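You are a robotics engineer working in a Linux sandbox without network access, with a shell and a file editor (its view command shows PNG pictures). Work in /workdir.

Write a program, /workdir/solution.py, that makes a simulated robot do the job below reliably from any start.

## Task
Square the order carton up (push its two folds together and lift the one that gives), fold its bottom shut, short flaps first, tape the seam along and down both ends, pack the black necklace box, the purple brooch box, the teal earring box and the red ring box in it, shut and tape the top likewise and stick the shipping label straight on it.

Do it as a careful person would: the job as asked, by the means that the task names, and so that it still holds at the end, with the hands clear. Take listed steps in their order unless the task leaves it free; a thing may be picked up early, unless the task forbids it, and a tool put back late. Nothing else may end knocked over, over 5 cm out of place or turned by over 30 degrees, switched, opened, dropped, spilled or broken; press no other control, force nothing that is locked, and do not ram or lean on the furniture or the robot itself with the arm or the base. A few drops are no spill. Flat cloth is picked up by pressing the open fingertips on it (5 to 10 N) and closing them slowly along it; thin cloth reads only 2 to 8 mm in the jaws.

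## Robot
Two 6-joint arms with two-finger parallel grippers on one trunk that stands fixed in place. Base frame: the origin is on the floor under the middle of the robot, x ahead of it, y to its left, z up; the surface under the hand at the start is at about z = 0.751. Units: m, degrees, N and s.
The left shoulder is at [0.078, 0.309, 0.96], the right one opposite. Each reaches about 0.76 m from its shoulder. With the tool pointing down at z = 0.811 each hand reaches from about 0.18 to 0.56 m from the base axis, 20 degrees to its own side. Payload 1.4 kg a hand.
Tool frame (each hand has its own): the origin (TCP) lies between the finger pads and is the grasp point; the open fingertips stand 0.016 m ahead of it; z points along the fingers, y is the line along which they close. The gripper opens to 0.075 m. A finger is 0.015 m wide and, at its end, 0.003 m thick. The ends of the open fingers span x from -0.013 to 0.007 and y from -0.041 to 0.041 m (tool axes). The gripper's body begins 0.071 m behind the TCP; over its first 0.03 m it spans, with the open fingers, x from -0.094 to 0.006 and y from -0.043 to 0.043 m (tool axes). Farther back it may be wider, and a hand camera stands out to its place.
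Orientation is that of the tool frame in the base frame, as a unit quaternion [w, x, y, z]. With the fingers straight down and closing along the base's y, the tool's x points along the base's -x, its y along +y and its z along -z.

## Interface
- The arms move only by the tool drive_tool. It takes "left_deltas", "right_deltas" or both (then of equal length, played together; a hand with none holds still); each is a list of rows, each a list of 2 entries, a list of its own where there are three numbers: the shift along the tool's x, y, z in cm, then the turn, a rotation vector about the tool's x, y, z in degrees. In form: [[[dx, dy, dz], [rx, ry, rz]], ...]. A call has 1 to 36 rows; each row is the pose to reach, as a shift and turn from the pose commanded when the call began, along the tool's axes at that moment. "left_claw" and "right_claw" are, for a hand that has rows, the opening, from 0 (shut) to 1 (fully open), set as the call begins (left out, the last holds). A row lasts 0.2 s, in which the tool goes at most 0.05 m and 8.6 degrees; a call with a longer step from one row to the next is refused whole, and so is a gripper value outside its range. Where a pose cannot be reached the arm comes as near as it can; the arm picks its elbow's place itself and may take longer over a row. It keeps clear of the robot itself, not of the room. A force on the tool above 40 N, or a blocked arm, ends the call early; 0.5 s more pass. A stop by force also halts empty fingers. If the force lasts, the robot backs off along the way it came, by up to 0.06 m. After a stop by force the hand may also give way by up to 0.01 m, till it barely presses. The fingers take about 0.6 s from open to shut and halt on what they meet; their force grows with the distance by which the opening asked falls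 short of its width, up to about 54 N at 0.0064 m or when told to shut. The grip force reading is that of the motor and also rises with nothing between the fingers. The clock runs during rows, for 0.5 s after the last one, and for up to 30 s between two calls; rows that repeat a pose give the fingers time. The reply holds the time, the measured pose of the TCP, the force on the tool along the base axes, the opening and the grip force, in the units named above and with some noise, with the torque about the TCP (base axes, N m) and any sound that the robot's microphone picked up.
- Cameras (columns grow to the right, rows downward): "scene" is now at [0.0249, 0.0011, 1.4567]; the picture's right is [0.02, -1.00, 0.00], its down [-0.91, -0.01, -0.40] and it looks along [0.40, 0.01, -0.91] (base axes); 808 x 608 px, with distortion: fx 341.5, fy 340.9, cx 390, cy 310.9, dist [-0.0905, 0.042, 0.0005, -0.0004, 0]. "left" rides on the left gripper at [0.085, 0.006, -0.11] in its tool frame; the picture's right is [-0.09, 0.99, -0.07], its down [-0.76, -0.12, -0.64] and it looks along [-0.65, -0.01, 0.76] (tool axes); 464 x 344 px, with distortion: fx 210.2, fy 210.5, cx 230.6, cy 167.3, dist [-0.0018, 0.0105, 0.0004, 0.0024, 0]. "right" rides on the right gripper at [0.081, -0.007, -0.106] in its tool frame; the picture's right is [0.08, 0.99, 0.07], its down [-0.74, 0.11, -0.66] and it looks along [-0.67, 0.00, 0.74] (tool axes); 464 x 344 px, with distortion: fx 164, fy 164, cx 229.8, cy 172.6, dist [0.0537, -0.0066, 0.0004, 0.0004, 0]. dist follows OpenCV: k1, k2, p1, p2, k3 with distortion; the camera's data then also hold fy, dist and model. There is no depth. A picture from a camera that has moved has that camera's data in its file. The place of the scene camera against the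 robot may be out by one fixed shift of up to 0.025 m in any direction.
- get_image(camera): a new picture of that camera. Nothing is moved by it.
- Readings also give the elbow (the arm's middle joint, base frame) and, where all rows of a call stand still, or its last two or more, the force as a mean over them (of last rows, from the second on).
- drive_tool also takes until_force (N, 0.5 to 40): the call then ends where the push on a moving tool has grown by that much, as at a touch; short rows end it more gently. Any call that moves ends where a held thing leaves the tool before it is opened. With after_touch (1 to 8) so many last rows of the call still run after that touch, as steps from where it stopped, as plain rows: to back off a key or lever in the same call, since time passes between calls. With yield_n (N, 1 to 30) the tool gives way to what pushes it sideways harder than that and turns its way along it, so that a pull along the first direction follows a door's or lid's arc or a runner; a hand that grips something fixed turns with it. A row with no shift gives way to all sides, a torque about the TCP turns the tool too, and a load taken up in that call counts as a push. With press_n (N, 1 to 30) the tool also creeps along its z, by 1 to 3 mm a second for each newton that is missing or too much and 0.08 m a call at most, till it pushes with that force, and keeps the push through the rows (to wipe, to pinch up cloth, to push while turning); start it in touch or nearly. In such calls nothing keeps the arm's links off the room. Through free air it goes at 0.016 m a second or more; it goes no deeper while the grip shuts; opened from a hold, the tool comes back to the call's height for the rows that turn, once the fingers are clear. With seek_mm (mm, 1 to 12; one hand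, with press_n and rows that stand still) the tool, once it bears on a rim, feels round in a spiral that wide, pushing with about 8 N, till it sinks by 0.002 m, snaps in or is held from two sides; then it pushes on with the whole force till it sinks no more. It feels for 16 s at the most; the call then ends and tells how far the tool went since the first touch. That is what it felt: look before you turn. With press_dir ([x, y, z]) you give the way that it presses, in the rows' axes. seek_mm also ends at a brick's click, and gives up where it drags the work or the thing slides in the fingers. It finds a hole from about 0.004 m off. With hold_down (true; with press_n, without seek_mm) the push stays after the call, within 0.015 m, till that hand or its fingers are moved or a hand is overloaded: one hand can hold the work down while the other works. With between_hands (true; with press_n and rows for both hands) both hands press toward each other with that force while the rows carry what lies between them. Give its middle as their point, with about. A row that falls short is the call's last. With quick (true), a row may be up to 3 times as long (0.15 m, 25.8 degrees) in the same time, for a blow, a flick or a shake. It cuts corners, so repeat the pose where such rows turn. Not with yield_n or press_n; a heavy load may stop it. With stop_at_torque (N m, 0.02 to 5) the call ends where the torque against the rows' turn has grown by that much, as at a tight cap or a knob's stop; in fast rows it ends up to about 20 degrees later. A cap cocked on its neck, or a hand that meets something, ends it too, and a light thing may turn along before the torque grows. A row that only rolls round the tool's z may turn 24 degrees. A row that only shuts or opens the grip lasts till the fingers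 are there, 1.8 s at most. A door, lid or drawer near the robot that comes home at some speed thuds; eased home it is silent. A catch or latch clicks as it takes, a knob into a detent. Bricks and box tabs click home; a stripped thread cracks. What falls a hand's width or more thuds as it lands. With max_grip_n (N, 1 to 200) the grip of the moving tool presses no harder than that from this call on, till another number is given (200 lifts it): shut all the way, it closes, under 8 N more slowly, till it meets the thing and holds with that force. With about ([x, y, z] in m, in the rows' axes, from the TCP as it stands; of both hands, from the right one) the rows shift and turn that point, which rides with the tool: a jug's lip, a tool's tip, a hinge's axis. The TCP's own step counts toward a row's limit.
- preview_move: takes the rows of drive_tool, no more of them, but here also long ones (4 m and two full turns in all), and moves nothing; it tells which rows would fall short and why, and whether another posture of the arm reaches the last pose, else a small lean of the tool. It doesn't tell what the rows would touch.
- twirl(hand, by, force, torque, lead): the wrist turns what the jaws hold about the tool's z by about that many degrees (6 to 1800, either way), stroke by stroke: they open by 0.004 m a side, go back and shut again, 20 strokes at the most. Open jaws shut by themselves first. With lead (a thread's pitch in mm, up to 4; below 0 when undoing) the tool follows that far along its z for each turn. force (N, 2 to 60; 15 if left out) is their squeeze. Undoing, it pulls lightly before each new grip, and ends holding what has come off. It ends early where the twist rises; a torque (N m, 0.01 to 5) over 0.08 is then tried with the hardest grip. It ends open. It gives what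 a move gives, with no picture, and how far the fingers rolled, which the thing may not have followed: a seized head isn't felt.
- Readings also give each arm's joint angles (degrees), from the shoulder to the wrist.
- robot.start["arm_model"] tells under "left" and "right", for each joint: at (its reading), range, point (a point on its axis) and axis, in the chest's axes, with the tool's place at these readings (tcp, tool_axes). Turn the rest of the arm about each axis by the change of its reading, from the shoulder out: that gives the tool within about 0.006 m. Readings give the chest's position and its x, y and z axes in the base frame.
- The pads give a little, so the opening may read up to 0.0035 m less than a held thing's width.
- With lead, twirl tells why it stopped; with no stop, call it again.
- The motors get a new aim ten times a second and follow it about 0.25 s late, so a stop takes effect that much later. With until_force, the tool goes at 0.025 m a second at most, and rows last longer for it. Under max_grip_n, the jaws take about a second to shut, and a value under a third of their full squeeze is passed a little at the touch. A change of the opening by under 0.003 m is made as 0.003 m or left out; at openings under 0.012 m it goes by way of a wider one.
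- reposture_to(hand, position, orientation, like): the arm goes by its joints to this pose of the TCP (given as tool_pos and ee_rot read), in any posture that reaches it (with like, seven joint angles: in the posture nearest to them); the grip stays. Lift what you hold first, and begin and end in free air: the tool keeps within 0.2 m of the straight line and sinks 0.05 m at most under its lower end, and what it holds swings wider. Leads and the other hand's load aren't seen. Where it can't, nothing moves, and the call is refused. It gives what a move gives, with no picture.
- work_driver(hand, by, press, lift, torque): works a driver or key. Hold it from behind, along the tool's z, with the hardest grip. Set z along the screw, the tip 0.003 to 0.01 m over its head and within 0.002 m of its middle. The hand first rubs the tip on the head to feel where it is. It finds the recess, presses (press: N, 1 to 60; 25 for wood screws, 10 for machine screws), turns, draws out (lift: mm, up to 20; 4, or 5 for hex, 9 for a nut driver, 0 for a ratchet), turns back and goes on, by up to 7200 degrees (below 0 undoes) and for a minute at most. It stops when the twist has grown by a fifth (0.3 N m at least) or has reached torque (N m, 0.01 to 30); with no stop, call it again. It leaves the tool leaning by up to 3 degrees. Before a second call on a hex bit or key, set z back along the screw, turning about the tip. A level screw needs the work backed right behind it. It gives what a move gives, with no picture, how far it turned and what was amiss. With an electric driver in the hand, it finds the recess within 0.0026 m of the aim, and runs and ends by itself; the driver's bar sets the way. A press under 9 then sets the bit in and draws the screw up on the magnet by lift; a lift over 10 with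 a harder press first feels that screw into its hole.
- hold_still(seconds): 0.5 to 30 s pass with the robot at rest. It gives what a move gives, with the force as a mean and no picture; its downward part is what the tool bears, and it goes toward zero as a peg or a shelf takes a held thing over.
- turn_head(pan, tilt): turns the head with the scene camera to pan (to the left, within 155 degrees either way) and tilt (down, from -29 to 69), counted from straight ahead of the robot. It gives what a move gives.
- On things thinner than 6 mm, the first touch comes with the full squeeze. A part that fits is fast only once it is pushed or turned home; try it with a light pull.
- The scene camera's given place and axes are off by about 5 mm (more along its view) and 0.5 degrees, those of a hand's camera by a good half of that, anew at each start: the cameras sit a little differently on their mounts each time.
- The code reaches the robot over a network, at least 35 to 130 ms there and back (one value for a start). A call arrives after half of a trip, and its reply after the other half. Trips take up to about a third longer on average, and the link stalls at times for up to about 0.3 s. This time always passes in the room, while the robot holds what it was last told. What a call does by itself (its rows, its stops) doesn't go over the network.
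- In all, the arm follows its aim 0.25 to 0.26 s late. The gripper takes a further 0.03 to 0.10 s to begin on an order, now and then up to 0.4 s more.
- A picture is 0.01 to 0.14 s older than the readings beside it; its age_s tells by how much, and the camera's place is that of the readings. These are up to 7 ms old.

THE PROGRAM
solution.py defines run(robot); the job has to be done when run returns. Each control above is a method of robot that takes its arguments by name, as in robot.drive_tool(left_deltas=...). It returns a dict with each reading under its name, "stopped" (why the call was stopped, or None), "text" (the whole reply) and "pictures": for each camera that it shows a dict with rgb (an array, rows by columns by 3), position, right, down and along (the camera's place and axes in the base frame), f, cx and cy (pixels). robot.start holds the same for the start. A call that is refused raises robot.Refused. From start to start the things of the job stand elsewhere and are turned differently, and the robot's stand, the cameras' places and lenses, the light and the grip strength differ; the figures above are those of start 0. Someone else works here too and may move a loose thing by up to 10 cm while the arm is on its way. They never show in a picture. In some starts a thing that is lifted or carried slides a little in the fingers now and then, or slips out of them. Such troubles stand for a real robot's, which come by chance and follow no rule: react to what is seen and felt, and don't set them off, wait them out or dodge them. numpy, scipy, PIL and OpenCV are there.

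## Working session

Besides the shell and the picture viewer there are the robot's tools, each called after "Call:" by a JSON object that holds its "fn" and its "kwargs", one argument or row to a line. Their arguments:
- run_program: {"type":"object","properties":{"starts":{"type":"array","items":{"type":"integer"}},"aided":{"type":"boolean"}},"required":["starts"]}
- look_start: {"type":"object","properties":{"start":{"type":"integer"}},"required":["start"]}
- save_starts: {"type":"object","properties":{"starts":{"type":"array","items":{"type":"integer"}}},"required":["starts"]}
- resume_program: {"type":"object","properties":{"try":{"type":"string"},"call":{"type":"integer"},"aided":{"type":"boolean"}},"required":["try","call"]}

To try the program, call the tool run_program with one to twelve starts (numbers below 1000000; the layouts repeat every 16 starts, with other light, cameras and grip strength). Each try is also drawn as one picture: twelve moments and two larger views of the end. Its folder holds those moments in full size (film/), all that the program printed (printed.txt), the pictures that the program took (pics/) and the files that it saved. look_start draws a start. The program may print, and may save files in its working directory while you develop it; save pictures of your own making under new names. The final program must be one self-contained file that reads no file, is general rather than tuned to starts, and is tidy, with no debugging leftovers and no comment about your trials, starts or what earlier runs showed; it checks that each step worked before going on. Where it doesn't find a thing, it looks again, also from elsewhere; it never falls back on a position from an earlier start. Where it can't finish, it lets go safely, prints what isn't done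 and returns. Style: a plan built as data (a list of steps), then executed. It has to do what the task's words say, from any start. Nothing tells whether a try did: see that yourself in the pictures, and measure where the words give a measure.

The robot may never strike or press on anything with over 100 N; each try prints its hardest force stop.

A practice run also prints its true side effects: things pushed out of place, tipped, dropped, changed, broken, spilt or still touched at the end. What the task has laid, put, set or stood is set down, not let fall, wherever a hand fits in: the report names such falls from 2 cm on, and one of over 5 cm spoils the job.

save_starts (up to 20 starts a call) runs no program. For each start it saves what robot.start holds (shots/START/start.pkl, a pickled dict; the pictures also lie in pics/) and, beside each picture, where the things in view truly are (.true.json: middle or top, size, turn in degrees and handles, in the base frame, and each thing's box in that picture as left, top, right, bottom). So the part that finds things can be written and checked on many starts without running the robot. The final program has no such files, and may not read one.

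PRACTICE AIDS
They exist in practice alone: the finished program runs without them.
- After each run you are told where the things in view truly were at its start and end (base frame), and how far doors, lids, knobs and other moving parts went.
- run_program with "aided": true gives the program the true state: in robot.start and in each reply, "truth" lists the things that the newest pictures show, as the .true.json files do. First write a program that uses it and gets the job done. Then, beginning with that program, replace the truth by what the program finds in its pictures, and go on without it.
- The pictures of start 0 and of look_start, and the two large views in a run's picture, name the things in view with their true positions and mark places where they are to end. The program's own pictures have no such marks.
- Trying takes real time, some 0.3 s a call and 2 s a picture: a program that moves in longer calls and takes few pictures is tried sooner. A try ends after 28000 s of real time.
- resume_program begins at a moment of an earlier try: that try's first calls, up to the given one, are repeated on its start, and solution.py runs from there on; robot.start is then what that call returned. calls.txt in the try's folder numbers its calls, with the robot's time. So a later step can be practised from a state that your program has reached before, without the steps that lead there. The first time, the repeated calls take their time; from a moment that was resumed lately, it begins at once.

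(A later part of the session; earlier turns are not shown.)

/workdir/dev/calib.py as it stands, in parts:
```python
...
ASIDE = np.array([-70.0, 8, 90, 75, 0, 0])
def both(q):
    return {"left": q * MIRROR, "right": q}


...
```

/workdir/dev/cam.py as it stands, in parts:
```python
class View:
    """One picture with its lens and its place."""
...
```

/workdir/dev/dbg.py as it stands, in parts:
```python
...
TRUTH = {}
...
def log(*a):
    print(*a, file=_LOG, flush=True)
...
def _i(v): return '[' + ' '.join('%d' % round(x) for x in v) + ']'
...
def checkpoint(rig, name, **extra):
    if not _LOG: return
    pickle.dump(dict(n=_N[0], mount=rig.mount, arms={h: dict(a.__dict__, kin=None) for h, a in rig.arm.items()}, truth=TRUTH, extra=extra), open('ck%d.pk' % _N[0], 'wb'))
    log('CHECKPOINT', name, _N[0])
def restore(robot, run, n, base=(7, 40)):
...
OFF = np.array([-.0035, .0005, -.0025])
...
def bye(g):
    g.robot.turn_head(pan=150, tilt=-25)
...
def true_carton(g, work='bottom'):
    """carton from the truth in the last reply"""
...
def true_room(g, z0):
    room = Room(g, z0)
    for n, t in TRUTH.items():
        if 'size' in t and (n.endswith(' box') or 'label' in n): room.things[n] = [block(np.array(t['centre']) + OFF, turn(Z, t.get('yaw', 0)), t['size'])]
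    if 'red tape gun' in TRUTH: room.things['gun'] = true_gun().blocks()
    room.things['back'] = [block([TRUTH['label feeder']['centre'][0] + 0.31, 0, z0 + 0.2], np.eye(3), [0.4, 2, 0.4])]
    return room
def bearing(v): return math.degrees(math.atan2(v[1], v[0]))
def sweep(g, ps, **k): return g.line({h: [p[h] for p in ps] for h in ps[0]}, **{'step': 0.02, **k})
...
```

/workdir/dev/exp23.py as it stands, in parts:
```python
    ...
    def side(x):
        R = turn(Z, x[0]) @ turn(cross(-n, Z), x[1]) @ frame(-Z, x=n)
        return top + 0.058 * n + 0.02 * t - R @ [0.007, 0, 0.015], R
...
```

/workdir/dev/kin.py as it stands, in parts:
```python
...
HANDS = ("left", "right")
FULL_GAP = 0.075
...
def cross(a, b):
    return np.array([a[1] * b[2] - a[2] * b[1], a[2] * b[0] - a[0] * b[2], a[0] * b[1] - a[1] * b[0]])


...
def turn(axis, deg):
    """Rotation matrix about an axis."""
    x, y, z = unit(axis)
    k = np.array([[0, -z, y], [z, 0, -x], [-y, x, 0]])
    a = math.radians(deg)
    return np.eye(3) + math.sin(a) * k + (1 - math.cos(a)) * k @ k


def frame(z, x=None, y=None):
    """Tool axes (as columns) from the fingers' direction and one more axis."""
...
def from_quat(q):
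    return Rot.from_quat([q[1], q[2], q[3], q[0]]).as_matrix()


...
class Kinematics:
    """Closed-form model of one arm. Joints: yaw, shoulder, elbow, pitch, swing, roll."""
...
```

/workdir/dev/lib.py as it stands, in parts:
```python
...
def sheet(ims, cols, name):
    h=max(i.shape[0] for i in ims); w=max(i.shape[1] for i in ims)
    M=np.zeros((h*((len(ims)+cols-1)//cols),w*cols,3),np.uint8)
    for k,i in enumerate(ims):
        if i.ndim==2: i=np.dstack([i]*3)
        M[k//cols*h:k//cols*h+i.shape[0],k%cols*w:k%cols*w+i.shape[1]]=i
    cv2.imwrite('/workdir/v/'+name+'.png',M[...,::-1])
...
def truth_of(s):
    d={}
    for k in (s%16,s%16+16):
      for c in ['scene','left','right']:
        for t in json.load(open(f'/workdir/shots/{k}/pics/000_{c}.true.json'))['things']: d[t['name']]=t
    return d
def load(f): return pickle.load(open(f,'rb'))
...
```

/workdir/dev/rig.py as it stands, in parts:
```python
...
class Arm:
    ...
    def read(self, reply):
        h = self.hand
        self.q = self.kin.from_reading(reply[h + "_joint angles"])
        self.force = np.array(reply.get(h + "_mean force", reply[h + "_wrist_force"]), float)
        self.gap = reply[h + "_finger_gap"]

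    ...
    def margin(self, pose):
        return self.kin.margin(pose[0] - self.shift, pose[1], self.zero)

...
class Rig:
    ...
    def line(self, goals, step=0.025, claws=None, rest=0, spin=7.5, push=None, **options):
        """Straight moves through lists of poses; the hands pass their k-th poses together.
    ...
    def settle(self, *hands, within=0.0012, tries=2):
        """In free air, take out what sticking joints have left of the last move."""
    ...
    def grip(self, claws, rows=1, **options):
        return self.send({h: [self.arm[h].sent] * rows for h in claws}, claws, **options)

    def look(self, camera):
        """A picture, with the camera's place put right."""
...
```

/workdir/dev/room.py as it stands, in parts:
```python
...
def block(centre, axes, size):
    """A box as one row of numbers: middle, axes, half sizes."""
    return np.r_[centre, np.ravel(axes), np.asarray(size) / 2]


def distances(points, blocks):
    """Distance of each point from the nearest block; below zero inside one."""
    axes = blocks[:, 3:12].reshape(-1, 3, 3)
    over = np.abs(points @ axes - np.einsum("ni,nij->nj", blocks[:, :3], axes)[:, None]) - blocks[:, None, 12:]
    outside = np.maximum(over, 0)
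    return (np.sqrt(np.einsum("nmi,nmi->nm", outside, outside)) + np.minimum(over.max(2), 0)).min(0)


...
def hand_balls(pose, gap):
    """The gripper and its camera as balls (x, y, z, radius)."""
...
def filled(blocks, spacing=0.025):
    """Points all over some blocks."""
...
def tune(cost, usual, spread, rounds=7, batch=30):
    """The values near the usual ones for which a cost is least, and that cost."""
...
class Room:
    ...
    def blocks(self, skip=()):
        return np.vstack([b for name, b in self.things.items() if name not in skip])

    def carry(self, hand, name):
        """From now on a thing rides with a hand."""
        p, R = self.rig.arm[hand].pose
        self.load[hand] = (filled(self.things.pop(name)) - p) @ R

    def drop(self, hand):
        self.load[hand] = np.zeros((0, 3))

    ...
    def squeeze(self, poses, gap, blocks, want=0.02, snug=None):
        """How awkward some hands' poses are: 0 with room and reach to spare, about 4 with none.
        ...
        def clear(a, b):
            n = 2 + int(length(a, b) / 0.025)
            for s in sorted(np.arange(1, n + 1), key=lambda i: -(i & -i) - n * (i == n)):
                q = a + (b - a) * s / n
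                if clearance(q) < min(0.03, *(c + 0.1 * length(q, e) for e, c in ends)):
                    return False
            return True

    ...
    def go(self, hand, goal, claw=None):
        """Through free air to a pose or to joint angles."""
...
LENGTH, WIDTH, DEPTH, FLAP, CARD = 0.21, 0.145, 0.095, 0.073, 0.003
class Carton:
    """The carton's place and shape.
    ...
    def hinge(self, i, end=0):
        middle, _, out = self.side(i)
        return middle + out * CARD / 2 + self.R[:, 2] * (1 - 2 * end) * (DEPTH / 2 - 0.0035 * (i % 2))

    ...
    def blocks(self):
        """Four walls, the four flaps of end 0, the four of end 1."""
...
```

```bash
cd /workdir && cat dev/lib.py dev/dry.py mk.sh sh.py lg; ls runs | tail -3; ls runs/041*; python3 -c "
import pickle,glob
d=pickle.load(open(glob.glob('runs/041*/ck186.pk')[0],'rb'))
for n,t in d['truth'].items(): print(t)
"
```

```text
# offline helper: loads the dev pieces into one namespace
import os, pickle, json, glob, sys
for _f in open('/workdir/dev/parts.txt').read().split():
    exec(compile(open('/workdir/dev/'+_f).read(), '/workdir/dev/'+_f, 'exec'))
def draw(im, view, segs, col=(0,255,0), sc=1):
    for a,b in segs:
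        px=view.project(np.linspace(a,b,12))
        if np.abs(px).max()<3000: cv2.polylines(im,[np.round(((px+0.5)*sc-0.5)*16).astype(np.int32)],False,col,1,cv2.LINE_AA,4)
def big(view, sc=1):
    return cv2.resize(view.rgb,None,fx=sc,fy=sc,interpolation=cv2.INTER_CUBIC)
def sheet(ims, cols, name):
    h=max(i.shape[0] for i in ims); w=max(i.shape[1] for i in ims)
    M=np.zeros((h*((len(ims)+cols-1)//cols),w*cols,3),np.uint8)
    for k,i in enumerate(ims):
        if i.ndim==2: i=np.dstack([i]*3)
        M[k//cols*h:k//cols*h+i.shape[0],k%cols*w:k%cols*w+i.shape[1]]=i
    cv2.imwrite('/workdir/v/'+name+'.png',M[...,::-1])
def loop(P): return [(P[i],P[(i+1)%len(P)]) for i in range(len(P))]
def truth_of(s):
    d={}
    for k in (s%16,s%16+16):
      for c in ['scene','left','right']:
        for t in json.load(open(f'/workdir/shots/{k}/pics/000_{c}.true.json'))['things']: d[t['name']]=t
    return d
def load(f): return pickle.load(open(f,'rb'))
def rundir(n): return glob.glob('/workdir/runs/%03d_*'%n)[0]
def loadview(run,name):
    f=rundir(run)+'/'+name; d=load(f+'.pkl'); v=View.__new__(View); v.__dict__.update(d['view']); v.rgb=np.ascontiguousarray(cv2.imread(f+'.png')[...,::-1]); v.name=name
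    v.truth={t['name']:t for t in d['truth'] or []}; v.arms={}
    for h in HANDS:
        a=Arm.__new__(Arm); a.__dict__.update(d['arms'][h]); a.kin=Kinematics(h); v.arms[h]=a
    return v
def viewnames(run): return sorted((os.path.basename(f)[:-4] for f in glob.glob(rundir(run)+'/[0-9]*[lrs].pkl')),key=lambda s:int(s[:-1]))
def loadcalls(run):
    out=[]
    with open(rundir(run)+'/calls.pkl','rb') as f:
        while True:
            try: out.append(pickle.load(f))
            except EOFError: return out
class FakeRobot:
    class Refused(Exception): pass
    def __init__(s,n=0): s.start=load(f'/workdir/shots/{n}/start.pkl')
def ortho(v, o, e1, e2, r1, r2, res=0.0003):
    A,B=np.meshgrid(np.arange(r1[0],r1[1],res), np.arange(r2[1],r2[0],-res))
    px=v.project(o+A[...,None]*e1+B[...,None]*e2).astype(np.float32)
    im=cv2.remap(v.rgb,px,None,cv2.INTER_CUBIC)
    im=(255*(im/255.)**0.7).astype(np.uint8)
    for a in np.arange(math.ceil(r1[0]*100),r1[1]*100):
        for b in np.arange(math.ceil(r2[0]*100),r2[1]*100):
            p=(int((a/100-r1[0])/res),int((r2[1]-b/100)/res)); cv2.circle(im,p,2 if a%5==0 and b%5==0 else 1,(0,255,0) if a%5==0 or b%5==0 else (0,160,255),-1)
            if a%5==0 and b%5==0: cv2.putText(im,'%d,%d'%(a,b),p,0,0.4,(255,255,255))
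    return im
# dry run of solution.py on a purely kinematic robot
import sys, pickle, runpy, numpy as np
S = runpy.run_path('/workdir/solution.py'); globals().update({k: v for k, v in S.items() if not k.startswith('__')})
class Dry:
    DRY = 1
    class Refused(Exception): pass
    def __init__(s, n):
        s.start = pickle.load(open(f'/workdir/shots/{n}/start.pkl', 'rb')); s.kin = {h: Kinematics(h) for h in HANDS}
        s.pose = {h: s.kin[h].pose(s.kin[h].from_reading(s.start['arm_model'][h]['at'])) for h in HANDS}; s.gap = dict(left=.075, right=.075); s.t = 0; s.truth = []; s.n = 0
    def adopt(s, rig, truth):
        s.pose = {h: a.sent for h, a in rig.arm.items()}; s.truth = list(truth.values())
    def reply(s):
        r = dict(s.start, stopped=None, text='', clock=s.t, truth=s.truth); s.n += 1
        for h in HANDS:
            q = s.kin[h].joints(*s.pose[h]); d = s.kin[h].side
            r[h + '_joint angles'] = [-d * q[0], q[1], 0, q[2], q[3], d * q[4] + 90, -d * q[5]]; r[h + '_finger_gap'] = s.gap[h]
        return r
    def drive_tool(s, **k):
        for h in HANDS:
            if h + '_deltas' in k:
                rows = k[h + '_deltas']; assert 1 <= len(rows) <= 36; p, R = s.pose[h]; last = p, R; m = 3 if k.get('quick') else 1
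                for d, r in rows:
                    new = p + R @ d / 100, R @ from_rotvec(r); a, b = apart(last, new); last = new
                    if a > .05 * m or b > 8.6 * m: raise s.Refused('step too long')
                s.pose[h] = last
                if h + '_claw' in k: s.gap[h] = k[h + '_claw'] * .075
        s.t += .5 + .2 * len(rows); return s.reply()
    def hold_still(s, seconds): s.t += seconds; return s.reply()
    def get_image(s, camera): return s.reply()
    def turn_head(s, pan, tilt): return s.reply()
    def reposture_to(s, hand, position, orientation, like=None): s.pose[hand] = np.array(position), from_quat(orientation); return s.reply()
r = Dry(int(sys.argv[1]) if len(sys.argv) > 1 else 3); run(r); print('dry ok: %d calls, %.0f s' % (r.n, r.t))
#!/bin/sh
cd /workdir/dev; cat $(cat parts.txt) > ../solution.py; cd ..; cat "$@" >> solution.py; cd /tmp; python3 /workdir/dev/dry.py 2>&1 | tail -${T:-8} | cut -c1-200
#!/usr/bin/env python3
# ./sh.py run cols scale name[:x0,y0,x1,y1][:r] ...   -> v/m.png
import sys, glob, cv2, numpy as np
run, cols, sc = sys.argv[1], int(sys.argv[2]), float(sys.argv[3])
d = sorted(glob.glob('/workdir/runs/*'))[-1] if run == '-' else glob.glob('/workdir/runs/%03d_*' % int(run))[0]
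ims = []
for a in sys.argv[4:]:
    p = a.split(':')
    for f in sorted(glob.glob(d + '/' + p[0] + '.png')):
        im = cv2.imread(f)
        for o in p[1:]:
            if o == 'r': im = im[::-1, ::-1]
            else: x0, y0, x1, y1 = map(int, o.split(',')); im = im[y0:y1, x0:x1]
        im = cv2.resize(im, None, fx=sc, fy=sc, interpolation=cv2.INTER_CUBIC if sc > 1 else cv2.INTER_AREA)
        cv2.putText(im, f.split('/')[-1][:-4], (3, 14), 0, 0.5, (0, 255, 255), 1); ims.append(im)
h = max(i.shape[0] for i in ims); w = max(i.shape[1] for i in ims)
M = np.zeros((h * ((len(ims) + cols - 1) // cols), w * cols, 3), np.uint8)
for k, i in enumerate(ims): M[k // cols * h:k // cols * h + i.shape[0], k % cols * w:k % cols * w + i.shape[1]] = i
cv2.imwrite('/workdir/v/m.png', M); print(M.shape)
#!/bin/sh
d=$(ls -d /workdir/runs/*/ | tail -1); echo $d; cut -c1-${2:-260} $d/log.txt | tail -${1:-70}
039_start3
040_start3
041_start3
164s.pkl
164s.png
172s.pkl
172s.png
174s.pkl
174s.png
178s.pkl
178s.png
183s.pkl
183s.png
186s.pkl
186s.png
calls.pkl
calls.txt
ck186.pk
film
film.png
log.txt
pics
printed.txt
solution.py
{'name': 'order carton', 'centre': [0.418, -0.248, 0.794], 'size': [0.21, 0.095, 0.003], 'yaw': 163.0, 'tilt': 90, 'foot_top_z': [0.747, 0.841]}
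{'name': 'black necklace box', 'centre': [0.392, 0.201, 0.759], 'size': [0.042, 0.125, 0.028], 'yaw': -120.0, 'tilt': 0, 'foot_top_z': [0.745, 0.773]}
{'name': 'order carton inside', 'top': [0.44, -0.177, 0.752], 'size': [0.198, 0.133], 'yaw': 163.0}
{'name': 'purple brooch box', 'centre': [0.351, 0.082, 0.761], 'size': [0.054, 0.085, 0.032], 'yaw': -90.0, 'tilt': 0, 'foot_top_z': [0.745, 0.777]}
{'name': 'teal earring box', 'centre': [0.457, 0.096, 0.76], 'size': [0.05, 0.07, 0.03], 'yaw': -101.0, 'tilt': 0, 'foot_top_z': [0.745, 0.775]}
{'name': 'red ring box', 'centre': [0.498, 0.204, 0.765], 'size': [0.048, 0.048, 0.04], 'yaw': -83.0, 'tilt': 0, 'foot_top_z': [0.745, 0.785]}
{'name': 'shipping label', 'centre': [0.592, 0.126, 0.82], 'size': [0.076, 0.114, 0.0], 'yaw': -123.0, 'tilt': 0, 'foot_top_z': [0.82, 0.82]}
{'name': 'order carton left bottom flap', 'centre': [0.503, -0.198, 0.753], 'handles': [[0.481, -0.169, 0.756]], 'moves': 'turns', 'axis': [0.25, 0.97, 0.0], 'pivot': [0.539, -0.207, 0.75], 'now': 95.5, 'shut_open': [90.0, 0.0]}
{'name': 'order carton front bottom flap', 'centre': [0.429, -0.213, 0.747], 'handles': [[0.47, -0.196, 0.747]], 'moves': 'turns', 'axis': [0.96, -0.29, 0.0], 'pivot': [0.418, -0.248, 0.746], 'now': 90.4, 'shut_open': [90.0, 0.0]}
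{'name': 'order carton left wall', 'centre': [0.539, -0.207, 0.794], 'moves': 'turns', 'axis': [0.0, 0.0, -1.0], 'pivot': [0.555, -0.137, 0.794], 'now': 87.3, 'shut_open': [90.0, 0.0]}
{'name': 'order carton back bottom flap', 'centre': [0.444, -0.14, 0.747], 'handles': [[0.403, -0.157, 0.747]], 'moves': 'turns', 'axis': [-0.96, 0.29, 0.0], 'pivot': [0.455, -0.105, 0.746], 'now': 90.4, 'shut_open': [90.0, 0.0]}
{'name': 'order carton back wall', 'centre': [0.455, -0.105, 0.794], 'moves': 'turns', 'axis': [0.0, 0.0, -1.0], 'pivot': [0.354, -0.076, 0.794], 'now': 92.7, 'shut_open': [90.0, 0.0]}
{'name': 'order carton left top flap', 'centre': [0.539, -0.207, 0.875], 'handles': [[0.539, -0.207, 0.903]], 'moves': 'turns', 'axis': [-0.25, -0.97, 0.0], 'pivot': [0.539, -0.207, 0.838], 'now': -0.5, 'shut_open': [90.0, 0.0]}
{'name': 'order carton front top flap', 'centre': [0.418, -0.247, 0.878], 'handles': [[0.418, -0.247, 0.906]], 'moves': 'turns', 'axis': [-0.96, 0.29, 0.0], 'pivot': [0.418, -0.248, 0.841], 'now': 1.2, 'shut_open': [90.0, 0.0]}
{'name': 'order carton back top flap', 'centre': [0.455, -0.105, 0.878], 'handles': [[0.455, -0.106, 0.906]], 'moves': 'turns', 'axis': [0.96, -0.29, 0.0], 'pivot': [0.455, -0.105, 0.841], 'now': 0.9, 'shut_open': [90.0, 0.0]}
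{'name': 'label feeder', 'centre': [0.621, 0.098, 0.782], 'size': [0.12, 0.118, 0.075], 'yaw': -95.0, 'tilt': 0, 'foot_top_z': [0.745, 0.82]}
{'name': 'red tape gun', 'centre': [0.559, -0.454, 0.774], 'size': [0.307, 0.125, 0.058], 'yaw': 34.0, 'tilt': 0, 'foot_top_z': [0.745, 0.803], 'handles': [[0.492, -0.521, 0.774]]}
{'name': 'order slip', 'centre': [0.595, 0.382, 0.745], 'size': [0.114, 0.08, 0.001], 'yaw': -68.0, 'tilt': 0, 'foot_top_z': [0.745, 0.746]}
{'name': 'flower brooch', 'centre': [0.588, 0.503, 0.75], 'size': [0.044, 0.044, 0.009], 'yaw': -180.0, 'tilt': 0, 'foot_top_z': [0.745, 0.754]}
{'name': 'bead bracelet', 'centre': [0.608, 0.603, 0.751], 'corners': [[0.617, 0.564, 0.745], [0.644, 0.612, 0.745], [0.604, 0.644, 0.745], [0.572, 0.586, 0.745]], 'top_z': 0.757}
{'name': 'gift box lid', 'centre': [0.718, 0.498, 0.772], 'size': [0.096, 0.096, 0.013], 'yaw': -177.0, 'tilt': 0, 'foot_top_z': [0.765, 0.778]}
{'name': 'gift box', 'centre': [0.718, 0.498, 0.76], 'size': [0.09, 0.09, 0.03], 'yaw': -177.0, 'tilt': 0, 'foot_top_z': [0.745, 0.775]}
{'name': 'order carton right wall', 'centre': [0.315, -0.136, 0.778], 'moves': 'turns', 'axis': [0.68, -0.2, -0.71], 'pivot': [0.296, -0.206, 0.779], 'now': 87.3, 'shut_open': [90.0, 0.0]}
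{'name': 'order carton right bottom flap', 'centre': [0.37, -0.154, 0.753], 'handles': [[0.392, -0.184, 0.756]], 'moves': 'turns', 'axis': [-0.25, -0.97, 0.0], 'pivot': [0.334, -0.145, 0.75], 'now': 95.5, 'shut_open': [90.0, 0.0]}
{'name': 'order carton right top flap', 'centre': [0.261, -0.12, 0.836], 'handles': [[0.243, -0.115, 0.857]], 'moves': 'turns', 'axis': [0.28, 0.96, 0.0], 'pivot': [0.286, -0.127, 0.81], 'now': 1.3, 'shut_open': [90.0, 0.0]}
```

View /workdir/start0/pics/000_scene.png

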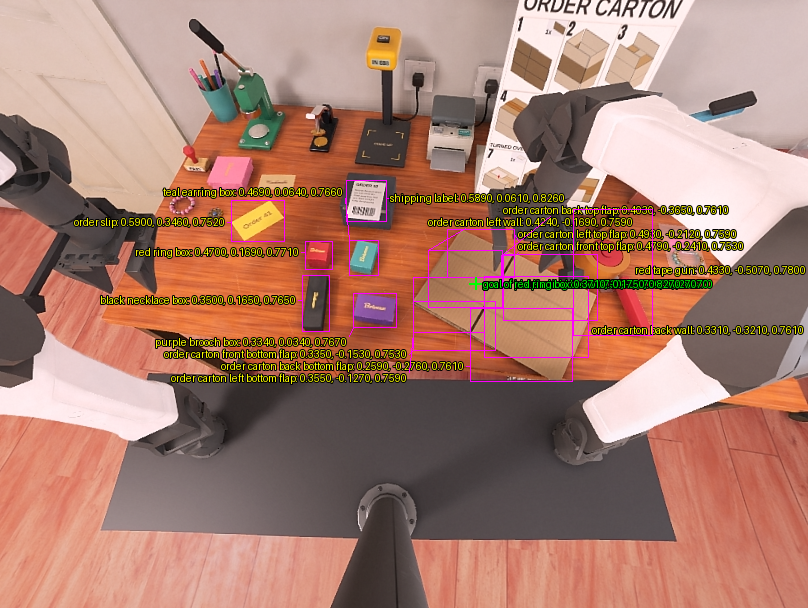

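```bash
cd /workdir && cat > /tmp/l.py <<'E'
exec(open('/workdir/dev/lib.py').read())
ims=[]
for s in range(16):
    T=truth_of(s)
    im=np.full((300,480,3),255,np.uint8)
    def px(p): return (int(220-p[1]*380),int(330-p[0]*380))
    def rect(c,size,yaw,col):
        R=turn(Z,yaw); P=[np.array(c)+R@[a*size[0]/2,b*size[1]/2,0] for a,b in((1,1),(1,-1),(-1,-1),(-1,1))]
        cv2.polylines(im,[np.array([px(p) for p in P])],True,col,1,cv2.LINE_AA)
    for n,t in T.items():
        if 'size' in t and 'centre' in t and n!='order carton':
            col={'bla':(0,0,0),'pur':(150,0,200),'tea':(0,170,170),'red':(255,0,0),'shi':(0,0,255)}.get(n[:3],(150,150,150))
            rect(t['centre'],t['size'],t.get('yaw',0),col)
    t=T['order carton']; u=turn(Z,t['yaw'])@X
    rect(np.array(t['centre'])+0.0725*u,[0.355,0.24],t['yaw'],(180,120,40))
    for sd in (1,-1): cv2.circle(im,px((0.06,0.3*sd)),int(0.5*380),(0,200,0),1); cv2.circle(im,px((0.06,0.3*sd)),3,(0,200,0),-1)
    cv2.putText(im,str(s),(3,15),0,0.5,(0,0,0)); im[-1]=0; im[:,-1]=0
    ims.append(im)
sheet(ims,4,'m')
E
python3 /tmp/l.py
```

```text
Traceback (most recent call last):
  File "/tmp/l.py", line 14, in <module>
    t=T['order carton']; u=turn(Z,t['yaw'])@X
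      ~^^^^^^^^^^^^^^^^
KeyError: 'order carton'
```

View /workdir/v/m.png

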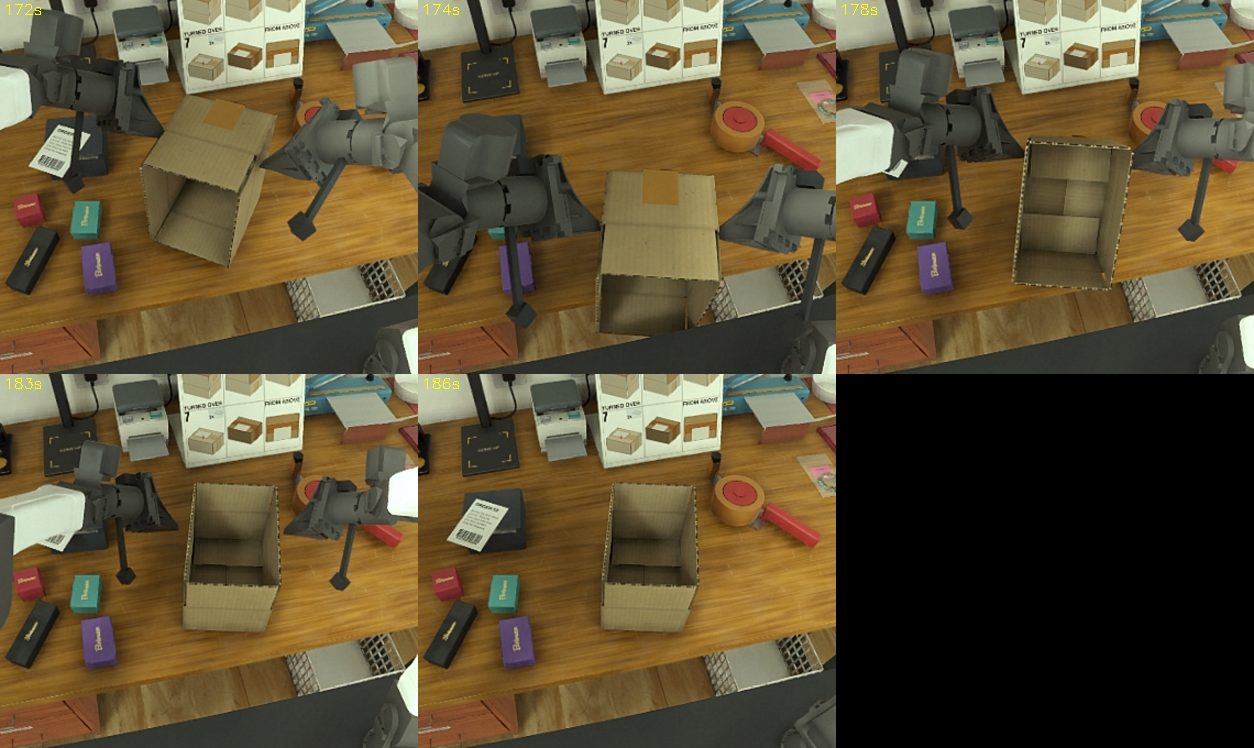

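```bash
cd /workdir && python3 - <<'E'
s=open('/tmp/l.py').read()
s=s.replace("""t=T['order carton']; u=turn(Z,t['yaw'])@X
    rect(np.array(t['centre'])+0.0725*u,[0.355,0.24],t['yaw'],(180,120,40))""","""TRUTH.clear(); TRUTH.update(T); c=true_carton(type('G',(),dict(reply={})))
    rect(c.p,[0.355,0.24],bearing(c.R[:,0]),(180,120,40))""")
open('/tmp/l.py','w').write(s)
E
python3 /tmp/l.py
```

```text
(no output)
```

View /workdir/v/m.png

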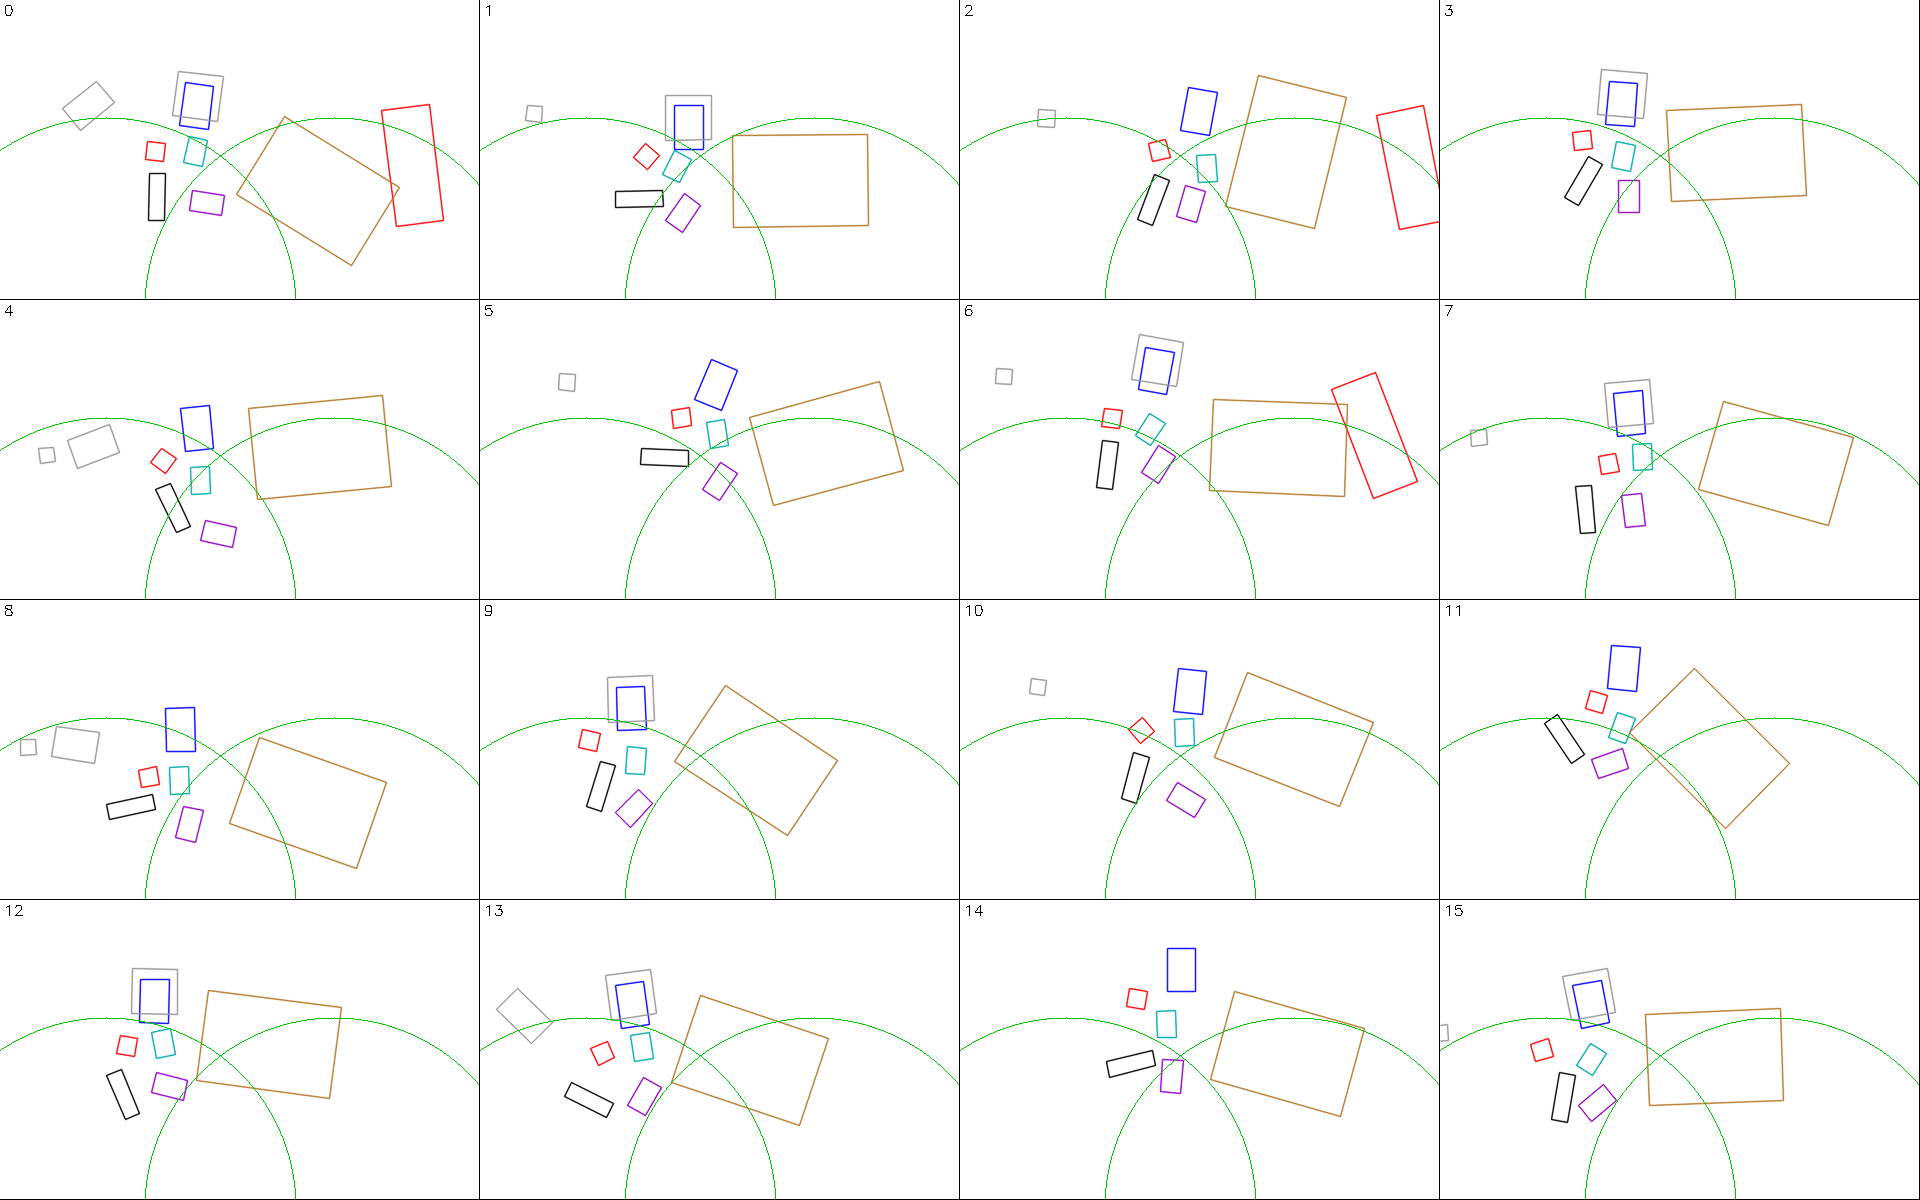

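```bash
cd /workdir && cat > /tmp/l.py <<'E'
exec(open('/workdir/dev/lib.py').read())
P=[]
for s in range(32):
    st=load(f'/workdir/shots/{s}/start.pkl')
    for h in HANDS:
        R=from_quat(st[h+'_ee_rot']); v=View(st['pictures'][h]); P.append(np.r_[R.T@(v.p-st[h+'_tool_pos']),R.T@v.R[:,2]])
P=np.array(P); print(P.min(0),P.max(0),P.mean(0))
c=Carton([0,0,0.002+DEPTH/2],np.eye(3)); c.flaps[1]=90
W=c.blocks()[:8]
B=[('black',(0.125,0.042,0.028),(-0.03,0.033)),('purple',(0.085,0.054,0.032),(-0.048,-0.03)),('teal',(0.07,0.05,0.03),(0.052,-0.03)),('red',(0.048,0.048,0.04),(0.068,0.033))]
from scipy.optimize import differential_evolution as de
placed=[]
for n,size,(sx,sy) in B:
    e,l=np.sign(sx),np.sign(sy)
    def pose(x):
        th,ph,off=x
        Rb=turn(X,l*ph); edge=np.array([sx,sy-l*size[1]/2,0.014]); pb=edge+Rb@[0,l*size[1]/2,size[2]/2]
        R=Rb@turn(Y,-e*th)@frame(-Z,x=e*X)
        return pb+Rb@[e*off,0,size[2]/2+0.002],R
    def parts(x):
        b=hand_balls(pose(x),size[1]+0.007)
        return np.array([(distances(b[:,:3],w[None])-b[:,3]).min() for w in list(W)+placed])
    r=de(lambda x:-parts(x).min(),[(10,30),(0,25),(-size[0]/2+0.015,size[0]/2-0.015)],seed=0,maxiter=30,popsize=10)
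    print(n,r.x,np.round(parts(r.x)*1000))
    placed.append(block([sx,sy,0.011+size[2]/2],np.eye(3),size))
E
python3 /tmp/l.py
```

```text
[ 0.077 -0.014 -0.112 -0.677 -0.127  0.734] [ 0.089  0.014 -0.105 -0.535  0.125  0.84 ] [ 0.084 -0.    -0.108 -0.613 -0.006  0.785]
black [15.97  22.091 -0.009] [23. 11. 11. 73. 11. 11. 12. 11.]
purple [10.    13.645  0.025] [ 3. 71. 23. 22.  1. 70. 24.  2.  1.]
teal [17.435 19.581  0.019] [ 7. 23. 18. 59.  8.  7. 16. 56.  7. 26.]
red [10.018 12.966 -0.008] [28. 35.  7. 60. 28. 10.  1. 57. 21. 29.  1.]
```

```bash
cd /workdir && cat > /tmp/l.py <<'E'
exec(open('/workdir/dev/lib.py').read())
c=Carton([0,0,0.002+DEPTH/2],np.eye(3)); c.flaps[1]=90
W=c.blocks()[:8]
S=[(0.125,0.042,0.028),(0.085,0.054,0.032),(0.07,0.05,0.03),(0.048,0.048,0.04)]
from scipy.optimize import minimize
def pose(size,e,x):
    sx,sy,th,ph,off,up=x*[.01,.01,10,10,.01,.01]; l=np.sign(ph)
    Rb=turn(X,ph); edge=np.array([sx,sy-l*size[1]/2,0.012+up]); pb=edge+Rb@[0,l*size[1]/2,size[2]/2]
    R=Rb@turn(Y,-e*th)@frame(-Z,x=e*X)
    return (pb+Rb@[e*off,0,size[2]/2+0.002],R), block(pb,Rb,size), block([sx,sy,0.011+size[2]/2],np.eye(3),size), pb[2]-size[2]/2-0.011
def parts(Xs,E):
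    placed=[]; out=[]
    for size,e,x in zip(S,E,Xs.reshape(4,6)):
        ps,held,final,fall=pose(size,e,x); b=hand_balls(ps,size[1]+0.006); f=filled(np.array([held,final]),0.012)
        out+= [(distances(b[:,:3],w[None])-b[:,3]).min() for w in list(W)+placed]+[distances(f,w[None]).min() for w in list(W[:4])+placed]+[0.022-fall]
        placed.append(final)
    return np.array(out)*100
for E,slots in (([-1,-1,1,1],[(-3,4),(-5,-2),(5,-2),(7,4)]),([-1,1,-1,1],[(-3,4),(5,-2),(-5,-2),(7,4)])):
    x0=np.array([[sx,sy,2.2,0.6*sy,0,0.3] for sx,sy in slots]).ravel()
    bd=[b for s in S for b in [(-9,9),(-6,6),(0,3.5),(-3.5,3.5),(-100*s[0]/2+1.8,100*s[0]/2-1.8),(0,1.5)]]+[(-5,5)]
    r=minimize(lambda z:-z[-1]+1e-3*np.sum((z[:-1]-x0)**2),np.r_[x0,0],constraints=dict(type='ineq',fun=lambda z:parts(z[:-1],E)-z[-1]),bounds=bd,method='SLSQP',options=dict(maxiter=60,eps=0.02))
    print(E,r.x[-1],parts(r.x[:-1],E).min()); print(r.x[:-1].reshape(4,6))
E
python3 /tmp/l.py
```

```text
[-1, -1, 1, 1] 0.8300931320352997 0.7636273348677826
[[-2.474  4.32   1.422  2.627 -0.727  0.483]
 [-5.149 -2.87   0.867 -1.695  0.045  0.552]
 [ 3.886 -3.484  1.614 -2.324 -1.114  0.405]
 [ 7.009  3.72   0.644  1.823 -0.19   0.616]]
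[-1, 1, -1, 1] 0.8397509863257014 0.8313786318643425
[[-2.446  4.31   1.413  2.621 -0.727  0.477]
 [ 4.099 -3.71   1.238 -2.356 -2.45   0.314]
 [-4.49  -2.797  1.424 -1.769 -1.697  0.572]
 [ 7.048  4.009  0.705  2.004 -0.112  0.559]]
```

```bash
cd /workdir && cat > /tmp/l.py <<'E'
exec(open('/workdir/dev/lib.py').read())
S=[(0.125,0.042,0.028),(0.085,0.054,0.032),(0.07,0.05,0.03),(0.048,0.048,0.04)]
def pose(size,e,x):
    sx,sy,th,ph,off,up=x*np.array([.01,.01,10,10,.01,.01]); l=np.sign(ph)
    Rb=turn(X,ph); edge=np.array([sx,sy-l*size[1]/2,0.012+up]); pb=edge+Rb@[0,l*size[1]/2,size[2]/2]
    R=Rb@turn(Y,-e*th)@frame(-Z,x=e*X)
    return (pb+Rb@[e*off,0,size[2]/2+0.002],R)
A=np.array([[-2.446,4.31,1.413,2.621,-0.727,0.477],[4.099,-3.71,1.238,-2.356,-2.45,0.314],[-4.49,-2.797,1.424,-1.769,-1.697,0.572],[7.048,4.009,0.705,2.004,-0.112,0.559]])
K=Kinematics('right')
for sg in (1,-1):
 for cx,cy in ((0.40,-0.18),(0.43,-0.18),(0.46,-0.18),(0.49,-0.18)):
  for yaw in (-47,-60,-72):
    Rc=turn(Z,yaw); o=np.array([cx,cy,0.75]); r=[]
    for size,e,x in zip(S,[-1,1,-1,1],A*[1,sg,1,sg,1,1]):
        m=[]
        for k in ([1,1,1,1,1,1],[1,.6,1,.5,1,0],[1,0,1,0,1,0]):
            y=x*k; y[5]=x[5] if k[5] else (7 if k[1] else 16.5)
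            p,R=pose(size,e,y); m.append(round(K.margin(o+Rc@p,Rc@R)))
        r.append(m)
    print(sg,cx,yaw,r)
E
python3 /tmp/l.py
```

```text
1 0.4 -47 [[47, 39, 6], [16, 15, 14], [18, 17, 7], [3, 3, 4]]
1 0.4 -60 [[50, 42, 11], [19, 22, 17], [21, 20, 11], [16, 16, 15]]
1 0.4 -72 [[37, 38, 15], [15, 18, 13], [24, 24, 15], [29, 29, 13]]
1 0.43 -47 [[42, 34, 2], [14, 12, 11], [12, 12, 2], [2, 2, 2]]
1 0.43 -60 [[46, 38, 7], [15, 20, 15], [15, 16, 7], [15, 15, 12]]
1 0.43 -72 [[38, 38, 12], [10, 15, 11], [19, 20, 12], [27, 27, 11]]
1 0.46 -47 [[38, 29, -5], [12, 10, 9], [4, 6, -4], [1, 1, 1]]
1 0.46 -60 [[42, 33, 1], [10, 16, 13], [8, 10, 2], [14, 14, 8]]
1 0.46 -72 [[39, 36, 7], [4, 11, 8], [13, 15, 8], [26, 26, 7]]
1 0.49 -47 [[32, 22, -23], [10, 9, 8], [-8, -3, -18], [0, 0, 0]]
1 0.49 -60 [[37, 27, -8], [3, 11, 9], [-2, 3, -6], [13, 13, 3]]
1 0.49 -72 [[39, 31, 1], [-5, 5, 3], [4, 9, 1], [25, 25, 1]]
-1 0.4 -47 [[8, 12, 6], [14, 13, 14], [45, 35, 7], [6, 4, 4]]
-1 0.4 -60 [[11, 15, 11], [27, 27, 17], [48, 41, 11], [18, 17, 15]]
-1 0.4 -72 [[15, 19, 15], [40, 40, 13], [36, 36, 15], [21, 21, 13]]
-1 0.43 -47 [[1, 7, 2], [11, 11, 11], [40, 32, 2], [5, 3, 2]]
-1 0.43 -60 [[4, 10, 7], [25, 25, 15], [44, 37, 7], [17, 16, 12]]
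-1 0.43 -72 [[9, 15, 12], [38, 38, 11], [37, 37, 12], [16, 18, 11]]
-1 0.46 -47 [[-9, 0, -5], [10, 9, 9], [36, 27, -4], [4, 2, 1]]
-1 0.46 -60 [[-4, 4, 1], [23, 23, 13], [39, 32, 2], [12, 14, 8]]
-1 0.46 -72 [[1, 9, 7], [36, 36, 8], [37, 34, 8], [10, 14, 7]]
-1 0.49 -47 [[-30, -13, -23], [8, 8, 8], [30, 21, -18], [2, 1, 0]]
-1 0.49 -60 [[-24, -5, -8], [21, 21, 9], [34, 26, -6], [5, 10, 3]]
-1 0.49 -72 [[-11, 2, 1], [34, 32, 3], [37, 29, 1], [3, 8, 1]]
```

```bash
cd /workdir
cat > dev/exp31.py <<'E'
BOXES = {"black necklace box": (0.125, 0.042, 0.028), "purple brooch box": (0.085, 0.054, 0.032), "teal earring box": (0.07, 0.05, 0.03), "red ring box": (0.048, 0.048, 0.04)}
# along, across, camera end, pitch, lean, grip offset
SLOTS = {"black necklace box": (-0.025, 0.042, -1, 15, 25, -0.005), "purple brooch box": (0.043, -0.035, 1, 13, -21, -0.02),
         "teal earring box": (-0.046, -0.029, -1, 15, -18, -0.014), "red ring box": (0.07, 0.039, 1, 8, 20, -0.001)}
class Box:
    def __init__(self, p, yaw, size): self.p, self.yaw, self.size = np.array(p, float), yaw, np.array(size)
    def blocks(self): return np.array([block(self.p, turn(Z, self.yaw), self.size)])
    def grasp(self, way, pitch, off, lean=0.0, deep=0.0):
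        R = turn(Z, self.yaw + way)
        return self.p + R @ [off, 0, self.size[2] / 2 - deep], R @ turn(X, lean) @ turn(Y, -pitch) @ frame(-Z, x=X)
def raised(pose, by): return pose[0] + by * Z, pose[1]
def true_box(n):
    t = TRUTH[n]; return Box(np.array(t['centre']) + OFF, t['yaw'] + 90, BOXES[n])
def report(g, n, c=None):
    t = TRUTH[n]; log('   ', n, t['centre'], t['yaw'], t['tilt'], '' if c is None else _i(1000 * (np.array(t['centre']) + OFF - c.p + [0, 0, 0.0495]) @ c.R))
def shift_carton(g, room, c, place, yaw):
    K = np.array([[bearing(c.R[:, 0]), *c.p[:2]], [yaw, *place]])
    def state(s):
        k = K[0] + s * (K[1] - K[0]); return Carton([*k[1:], c.p[2]], turn(Z, k[0]), c.skew, c.flaps)
    def at(h, i, way, x, s, up=0):
        m = state(s); u = m.side(i)[1] * way
        return {h: (m.hinge(i) + (FLAP - 0.012 + up) * Z + u * x[1], turn(cross(u, Z), x[0]) @ frame(-Z, x=-u))}
    blocks = room.blocks(['carton']); best = []
    for o in (('left', 2, -1), ('right', 0, 1), ('right', 0, -1)):
        x, k = tune(lambda x: sum(room.squeeze(at(*o, x, s, 0.04), 0.04, blocks) for s in (0, 1)), [25 if o[0] == 'left' else 0, 0], [15, 0.015], 3, 12); best.append((k, o, x))
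    k, o, x = min(best, key=lambda b: b[0]); log('shift', o, x, k); h = o[0]
    room.go(h, at(*o, x, 0, 0.045)[h], 0.5)
    sweep(g, [at(*o, x, 0)]); g.grip({h: 0})
    sweep(g, [at(*o, x, s, 0.004) for s in np.linspace(0, 1, 7)] + [at(*o, x, 1)]); g.grip({h: 0.3}); sweep(g, [at(*o, x, 1, 0.04)])
def pick(g, room, h, n, b, pose):
    room.go(h, raised(pose, 0.06), min(1, (b.size[1] + 0.022) / FULL_GAP)); g.look(h)
    g.line({h: pose}, step=0.015); g.settle(h); g.grip({h: 0}, max_grip_n=18)
    room.carry(h, n); g.line({h: raised(pose, 0.05)}, step=0.015)
def relay(g, room, n, b):
    blocks = room.blocks([n]); gap = b.size[1] + 0.022; best = []
    _, _, _, pitch, _, off = SLOTS[n]
    tight = room.blocks([n, 'table']); table = np.array(room.things['table'])
    def ok(h, pose): return sum(room.squeeze({h: p}, gap, tight, 0.015, table) for p in (pose, raised(pose, 0.06)))
    def spot(x): return Box([x[0], x[1], b.p[2]], x[2], b.size)
    for way in range(0, 360, 90 if b.size[0] == b.size[1] else 180):
        x, k = tune(lambda x: ok('left', b.grasp(way, *x, deep=0.002)), [-10, 0, 0], [15, (b.size[0] - 0.04) / 6, 5], 4, 12); best.append((k, way, x))
    k, way, x = min(best, key=lambda b: b[0]); log('pick', way, x, k)
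    def cost(y):
        s = spot(y)
        return ok('left', s.grasp(0, *x[:2], deep=0.002)) + min(ok('right', s.grasp(w, pitch, off)) for w in (0, 180)) + 4 * max(0, 1 - distances(filled(s.blocks()), tight).min() / 0.025) ** 2
    y, k = tune(cost, [0.38, 0.02, -45], [0.03, 0.03, 30], 5, 15); log('spot', y, k)
    pick(g, room, 'left', n, b, b.grasp(way, *x, deep=0.002))
    s = spot(y); pose = s.grasp(0, *x[:2], deep=0.002)
    room.go('left', raised(pose, 0.05)); g.line({'left': pose}, step=0.012); g.grip({'left': (b.size[1] + 0.018) / FULL_GAP}); room.drop('left')
    g.line({'left': raised(pose, 0.05)}); room.things[n] = s.blocks(); room.go('left', both(ASIDE)['left']); g.look('scene')
def pack(g, room, n):
    sx, sy, end, pitch, lean, off = SLOTS[n]; b = true_box(n); size = b.size
    def options(b):
        tight = room.blocks([n, 'table']); table = np.array(room.things['table'])
        return sorted((sum(room.squeeze({'right': p}, size[1] + 0.022, tight, 0.015, table) for p in (b.grasp(w, pitch, off), raised(b.grasp(w, pitch, off), 0.06))), w) for w in range(0, 360, 90 if size[0] == size[1] else 180))
    if options(b)[0][0] > 2:
        relay(g, room, n, b); report(g, n); b = true_box(n)
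        if hasattr(g.robot._r, 'DRY'): b.p, b.yaw = room.things[n][0][:3], bearing(room.things[n][0][3:12:3])
    log(options(b))
    pick(g, room, 'right', n, b, b.grasp(options(b)[0][1], pitch, off, deep=-0.001))
    g.look('scene'); c = top_carton(g); room.things['carton'] = c.blocks()
    def at(kx, k, up):
        l = np.sign(lean); Rb = turn(X, k * lean)
        p = np.array([kx * sx, k * sy - l * size[1] / 2, 0.014 + up - 0.0495]) + Rb @ [end * off, l * size[1] / 2, size[2] + 0.001]
        return c.p + c.R @ p, c.R @ Rb @ turn(Y, -end * pitch) @ frame(-Z, x=end * X)
    path = [at(0.9, 0, 0.175), at(1, 0.5, 0.07), at(1, 1, 0.025), at(1, 1, 0)]
    room.go('right', path[0]); g.line({'right': path[1:]}, step=0.012); report(g, n, c); g.look('scene')
    g.grip({'right': (size[1] + 0.011) / FULL_GAP}); room.drop('right'); report(g, n, c)
    g.line({'right': path[2::-1]}, step=0.015); g.look('right'); report(g, n, c)
    room.go('right', np.array([-35., 0, 100, 60, 0, 0])); g.look('scene'); report(g, n, top_carton(g))
def top_carton(g):
    c = true_carton(g, 'top')
    return c if c.R[1, 0] < 0 else Carton(c.p, c.R @ turn(Z, 180), c.skew, c.flaps[:, [2, 3, 0, 1]])
def run(robot):
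    g, ex = restore(robot, 41, 186); z0 = ex['z0']; g.look('scene')
    room = true_room(g, z0); c = top_carton(g); room.things['carton'] = c.blocks()
    shift_carton(g, room, c, [0.41, -0.2], -65)
    if hasattr(robot, 'DRY'): globals()['top_carton'] = lambda g: Carton([0.41, -0.2, c.p[2]], turn(Z, -65), 90, c.flaps)
    room.things['carton'] = Carton([0.41, -0.2, c.p[2]], turn(Z, -65), 90, c.flaps).blocks()
    for h in HANDS: room.go(h, both(ASIDE)[h])
    g.look('scene'); room.things['carton'] = top_carton(g).blocks()
    for n in BOXES:
        pack(g, room, n); checkpoint(g, n, z0=z0)
    bye(g)
E
time T=60 ./mk.sh dev/prim.py dev/exp31.py | grep -v '^    '
```

```text
shift ('left', 2, -1) [49.226  0.014] 0.0
pick 180 [-10.   0.   0.] 0.0
spot [ 0.29  -0.025 14.659] 0.27231344030092686
[(0.0, 180), (69.41404190018878, 0)]
pick 180 [-10.   0.   0.] 0.0
spot [ 0.288 -0.007 21.487] 0.21182256542919276
[(0.21182256542920141, 180), (87.80060674530587, 0)]
pick 180 [-18.413   0.     -1.449] 0.0
spot [ 0.275 -0.008 19.316] 0.11329765165084038
[(0.019575634067692454, 180), (70.72889053877081, 0)]
pick 180 [-28.575   0.      0.262] 1.1478413969479018e-05
spot [ 0.321 -0.001 32.081] 0.010516460270609818
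[(0.0, 270), (0.01032392176594875, 180), (np.float64(7.922869061022279), 90), (187.75066506715112, 0)]
dry ok: 127 calls, 182 s
real	0m8.321s
user	0m7.947s
sys	0m0.460s
```

```bash
cd /workdir && sed -i 's/\[0.38, 0.02, -45\]/[0.38, 0.02, 135]/' dev/exp31.py && T=60 ./mk.sh dev/prim.py dev/exp31.py | grep -v '^    '
```

```text
shift ('left', 2, -1) [49.226  0.014] 0.0
pick 180 [-10.   0.   0.] 0.0
spot [  0.291   0.001 145.145] 0.1777659109467168
[(np.float64(0.1777659109467169), 180), (np.float64(9.358420294604617), 0)]
pick 180 [-10.   0.   0.] 0.0
spot [  0.376   0.027 128.252] 1.8222683837863102e-05
[(0.0, 180), (np.float64(10.683779057558375), 0)]
pick 180 [-18.413   0.     -1.449] 0.0
spot [  0.379   0.019 132.206] 0.001160763653995835
[(0.0, 180), (np.float64(12.379162571203482), 0)]
pick 180 [-28.575   0.      0.262] 1.1478413969479018e-05
spot [  0.38   0.02 135.  ] 0.0
[(0.0, 180), (np.float64(9.070222722886786), 0), (52.98460782365615, 90), (309.52731874253834, 270)]
dry ok: 127 calls, 178 s
```

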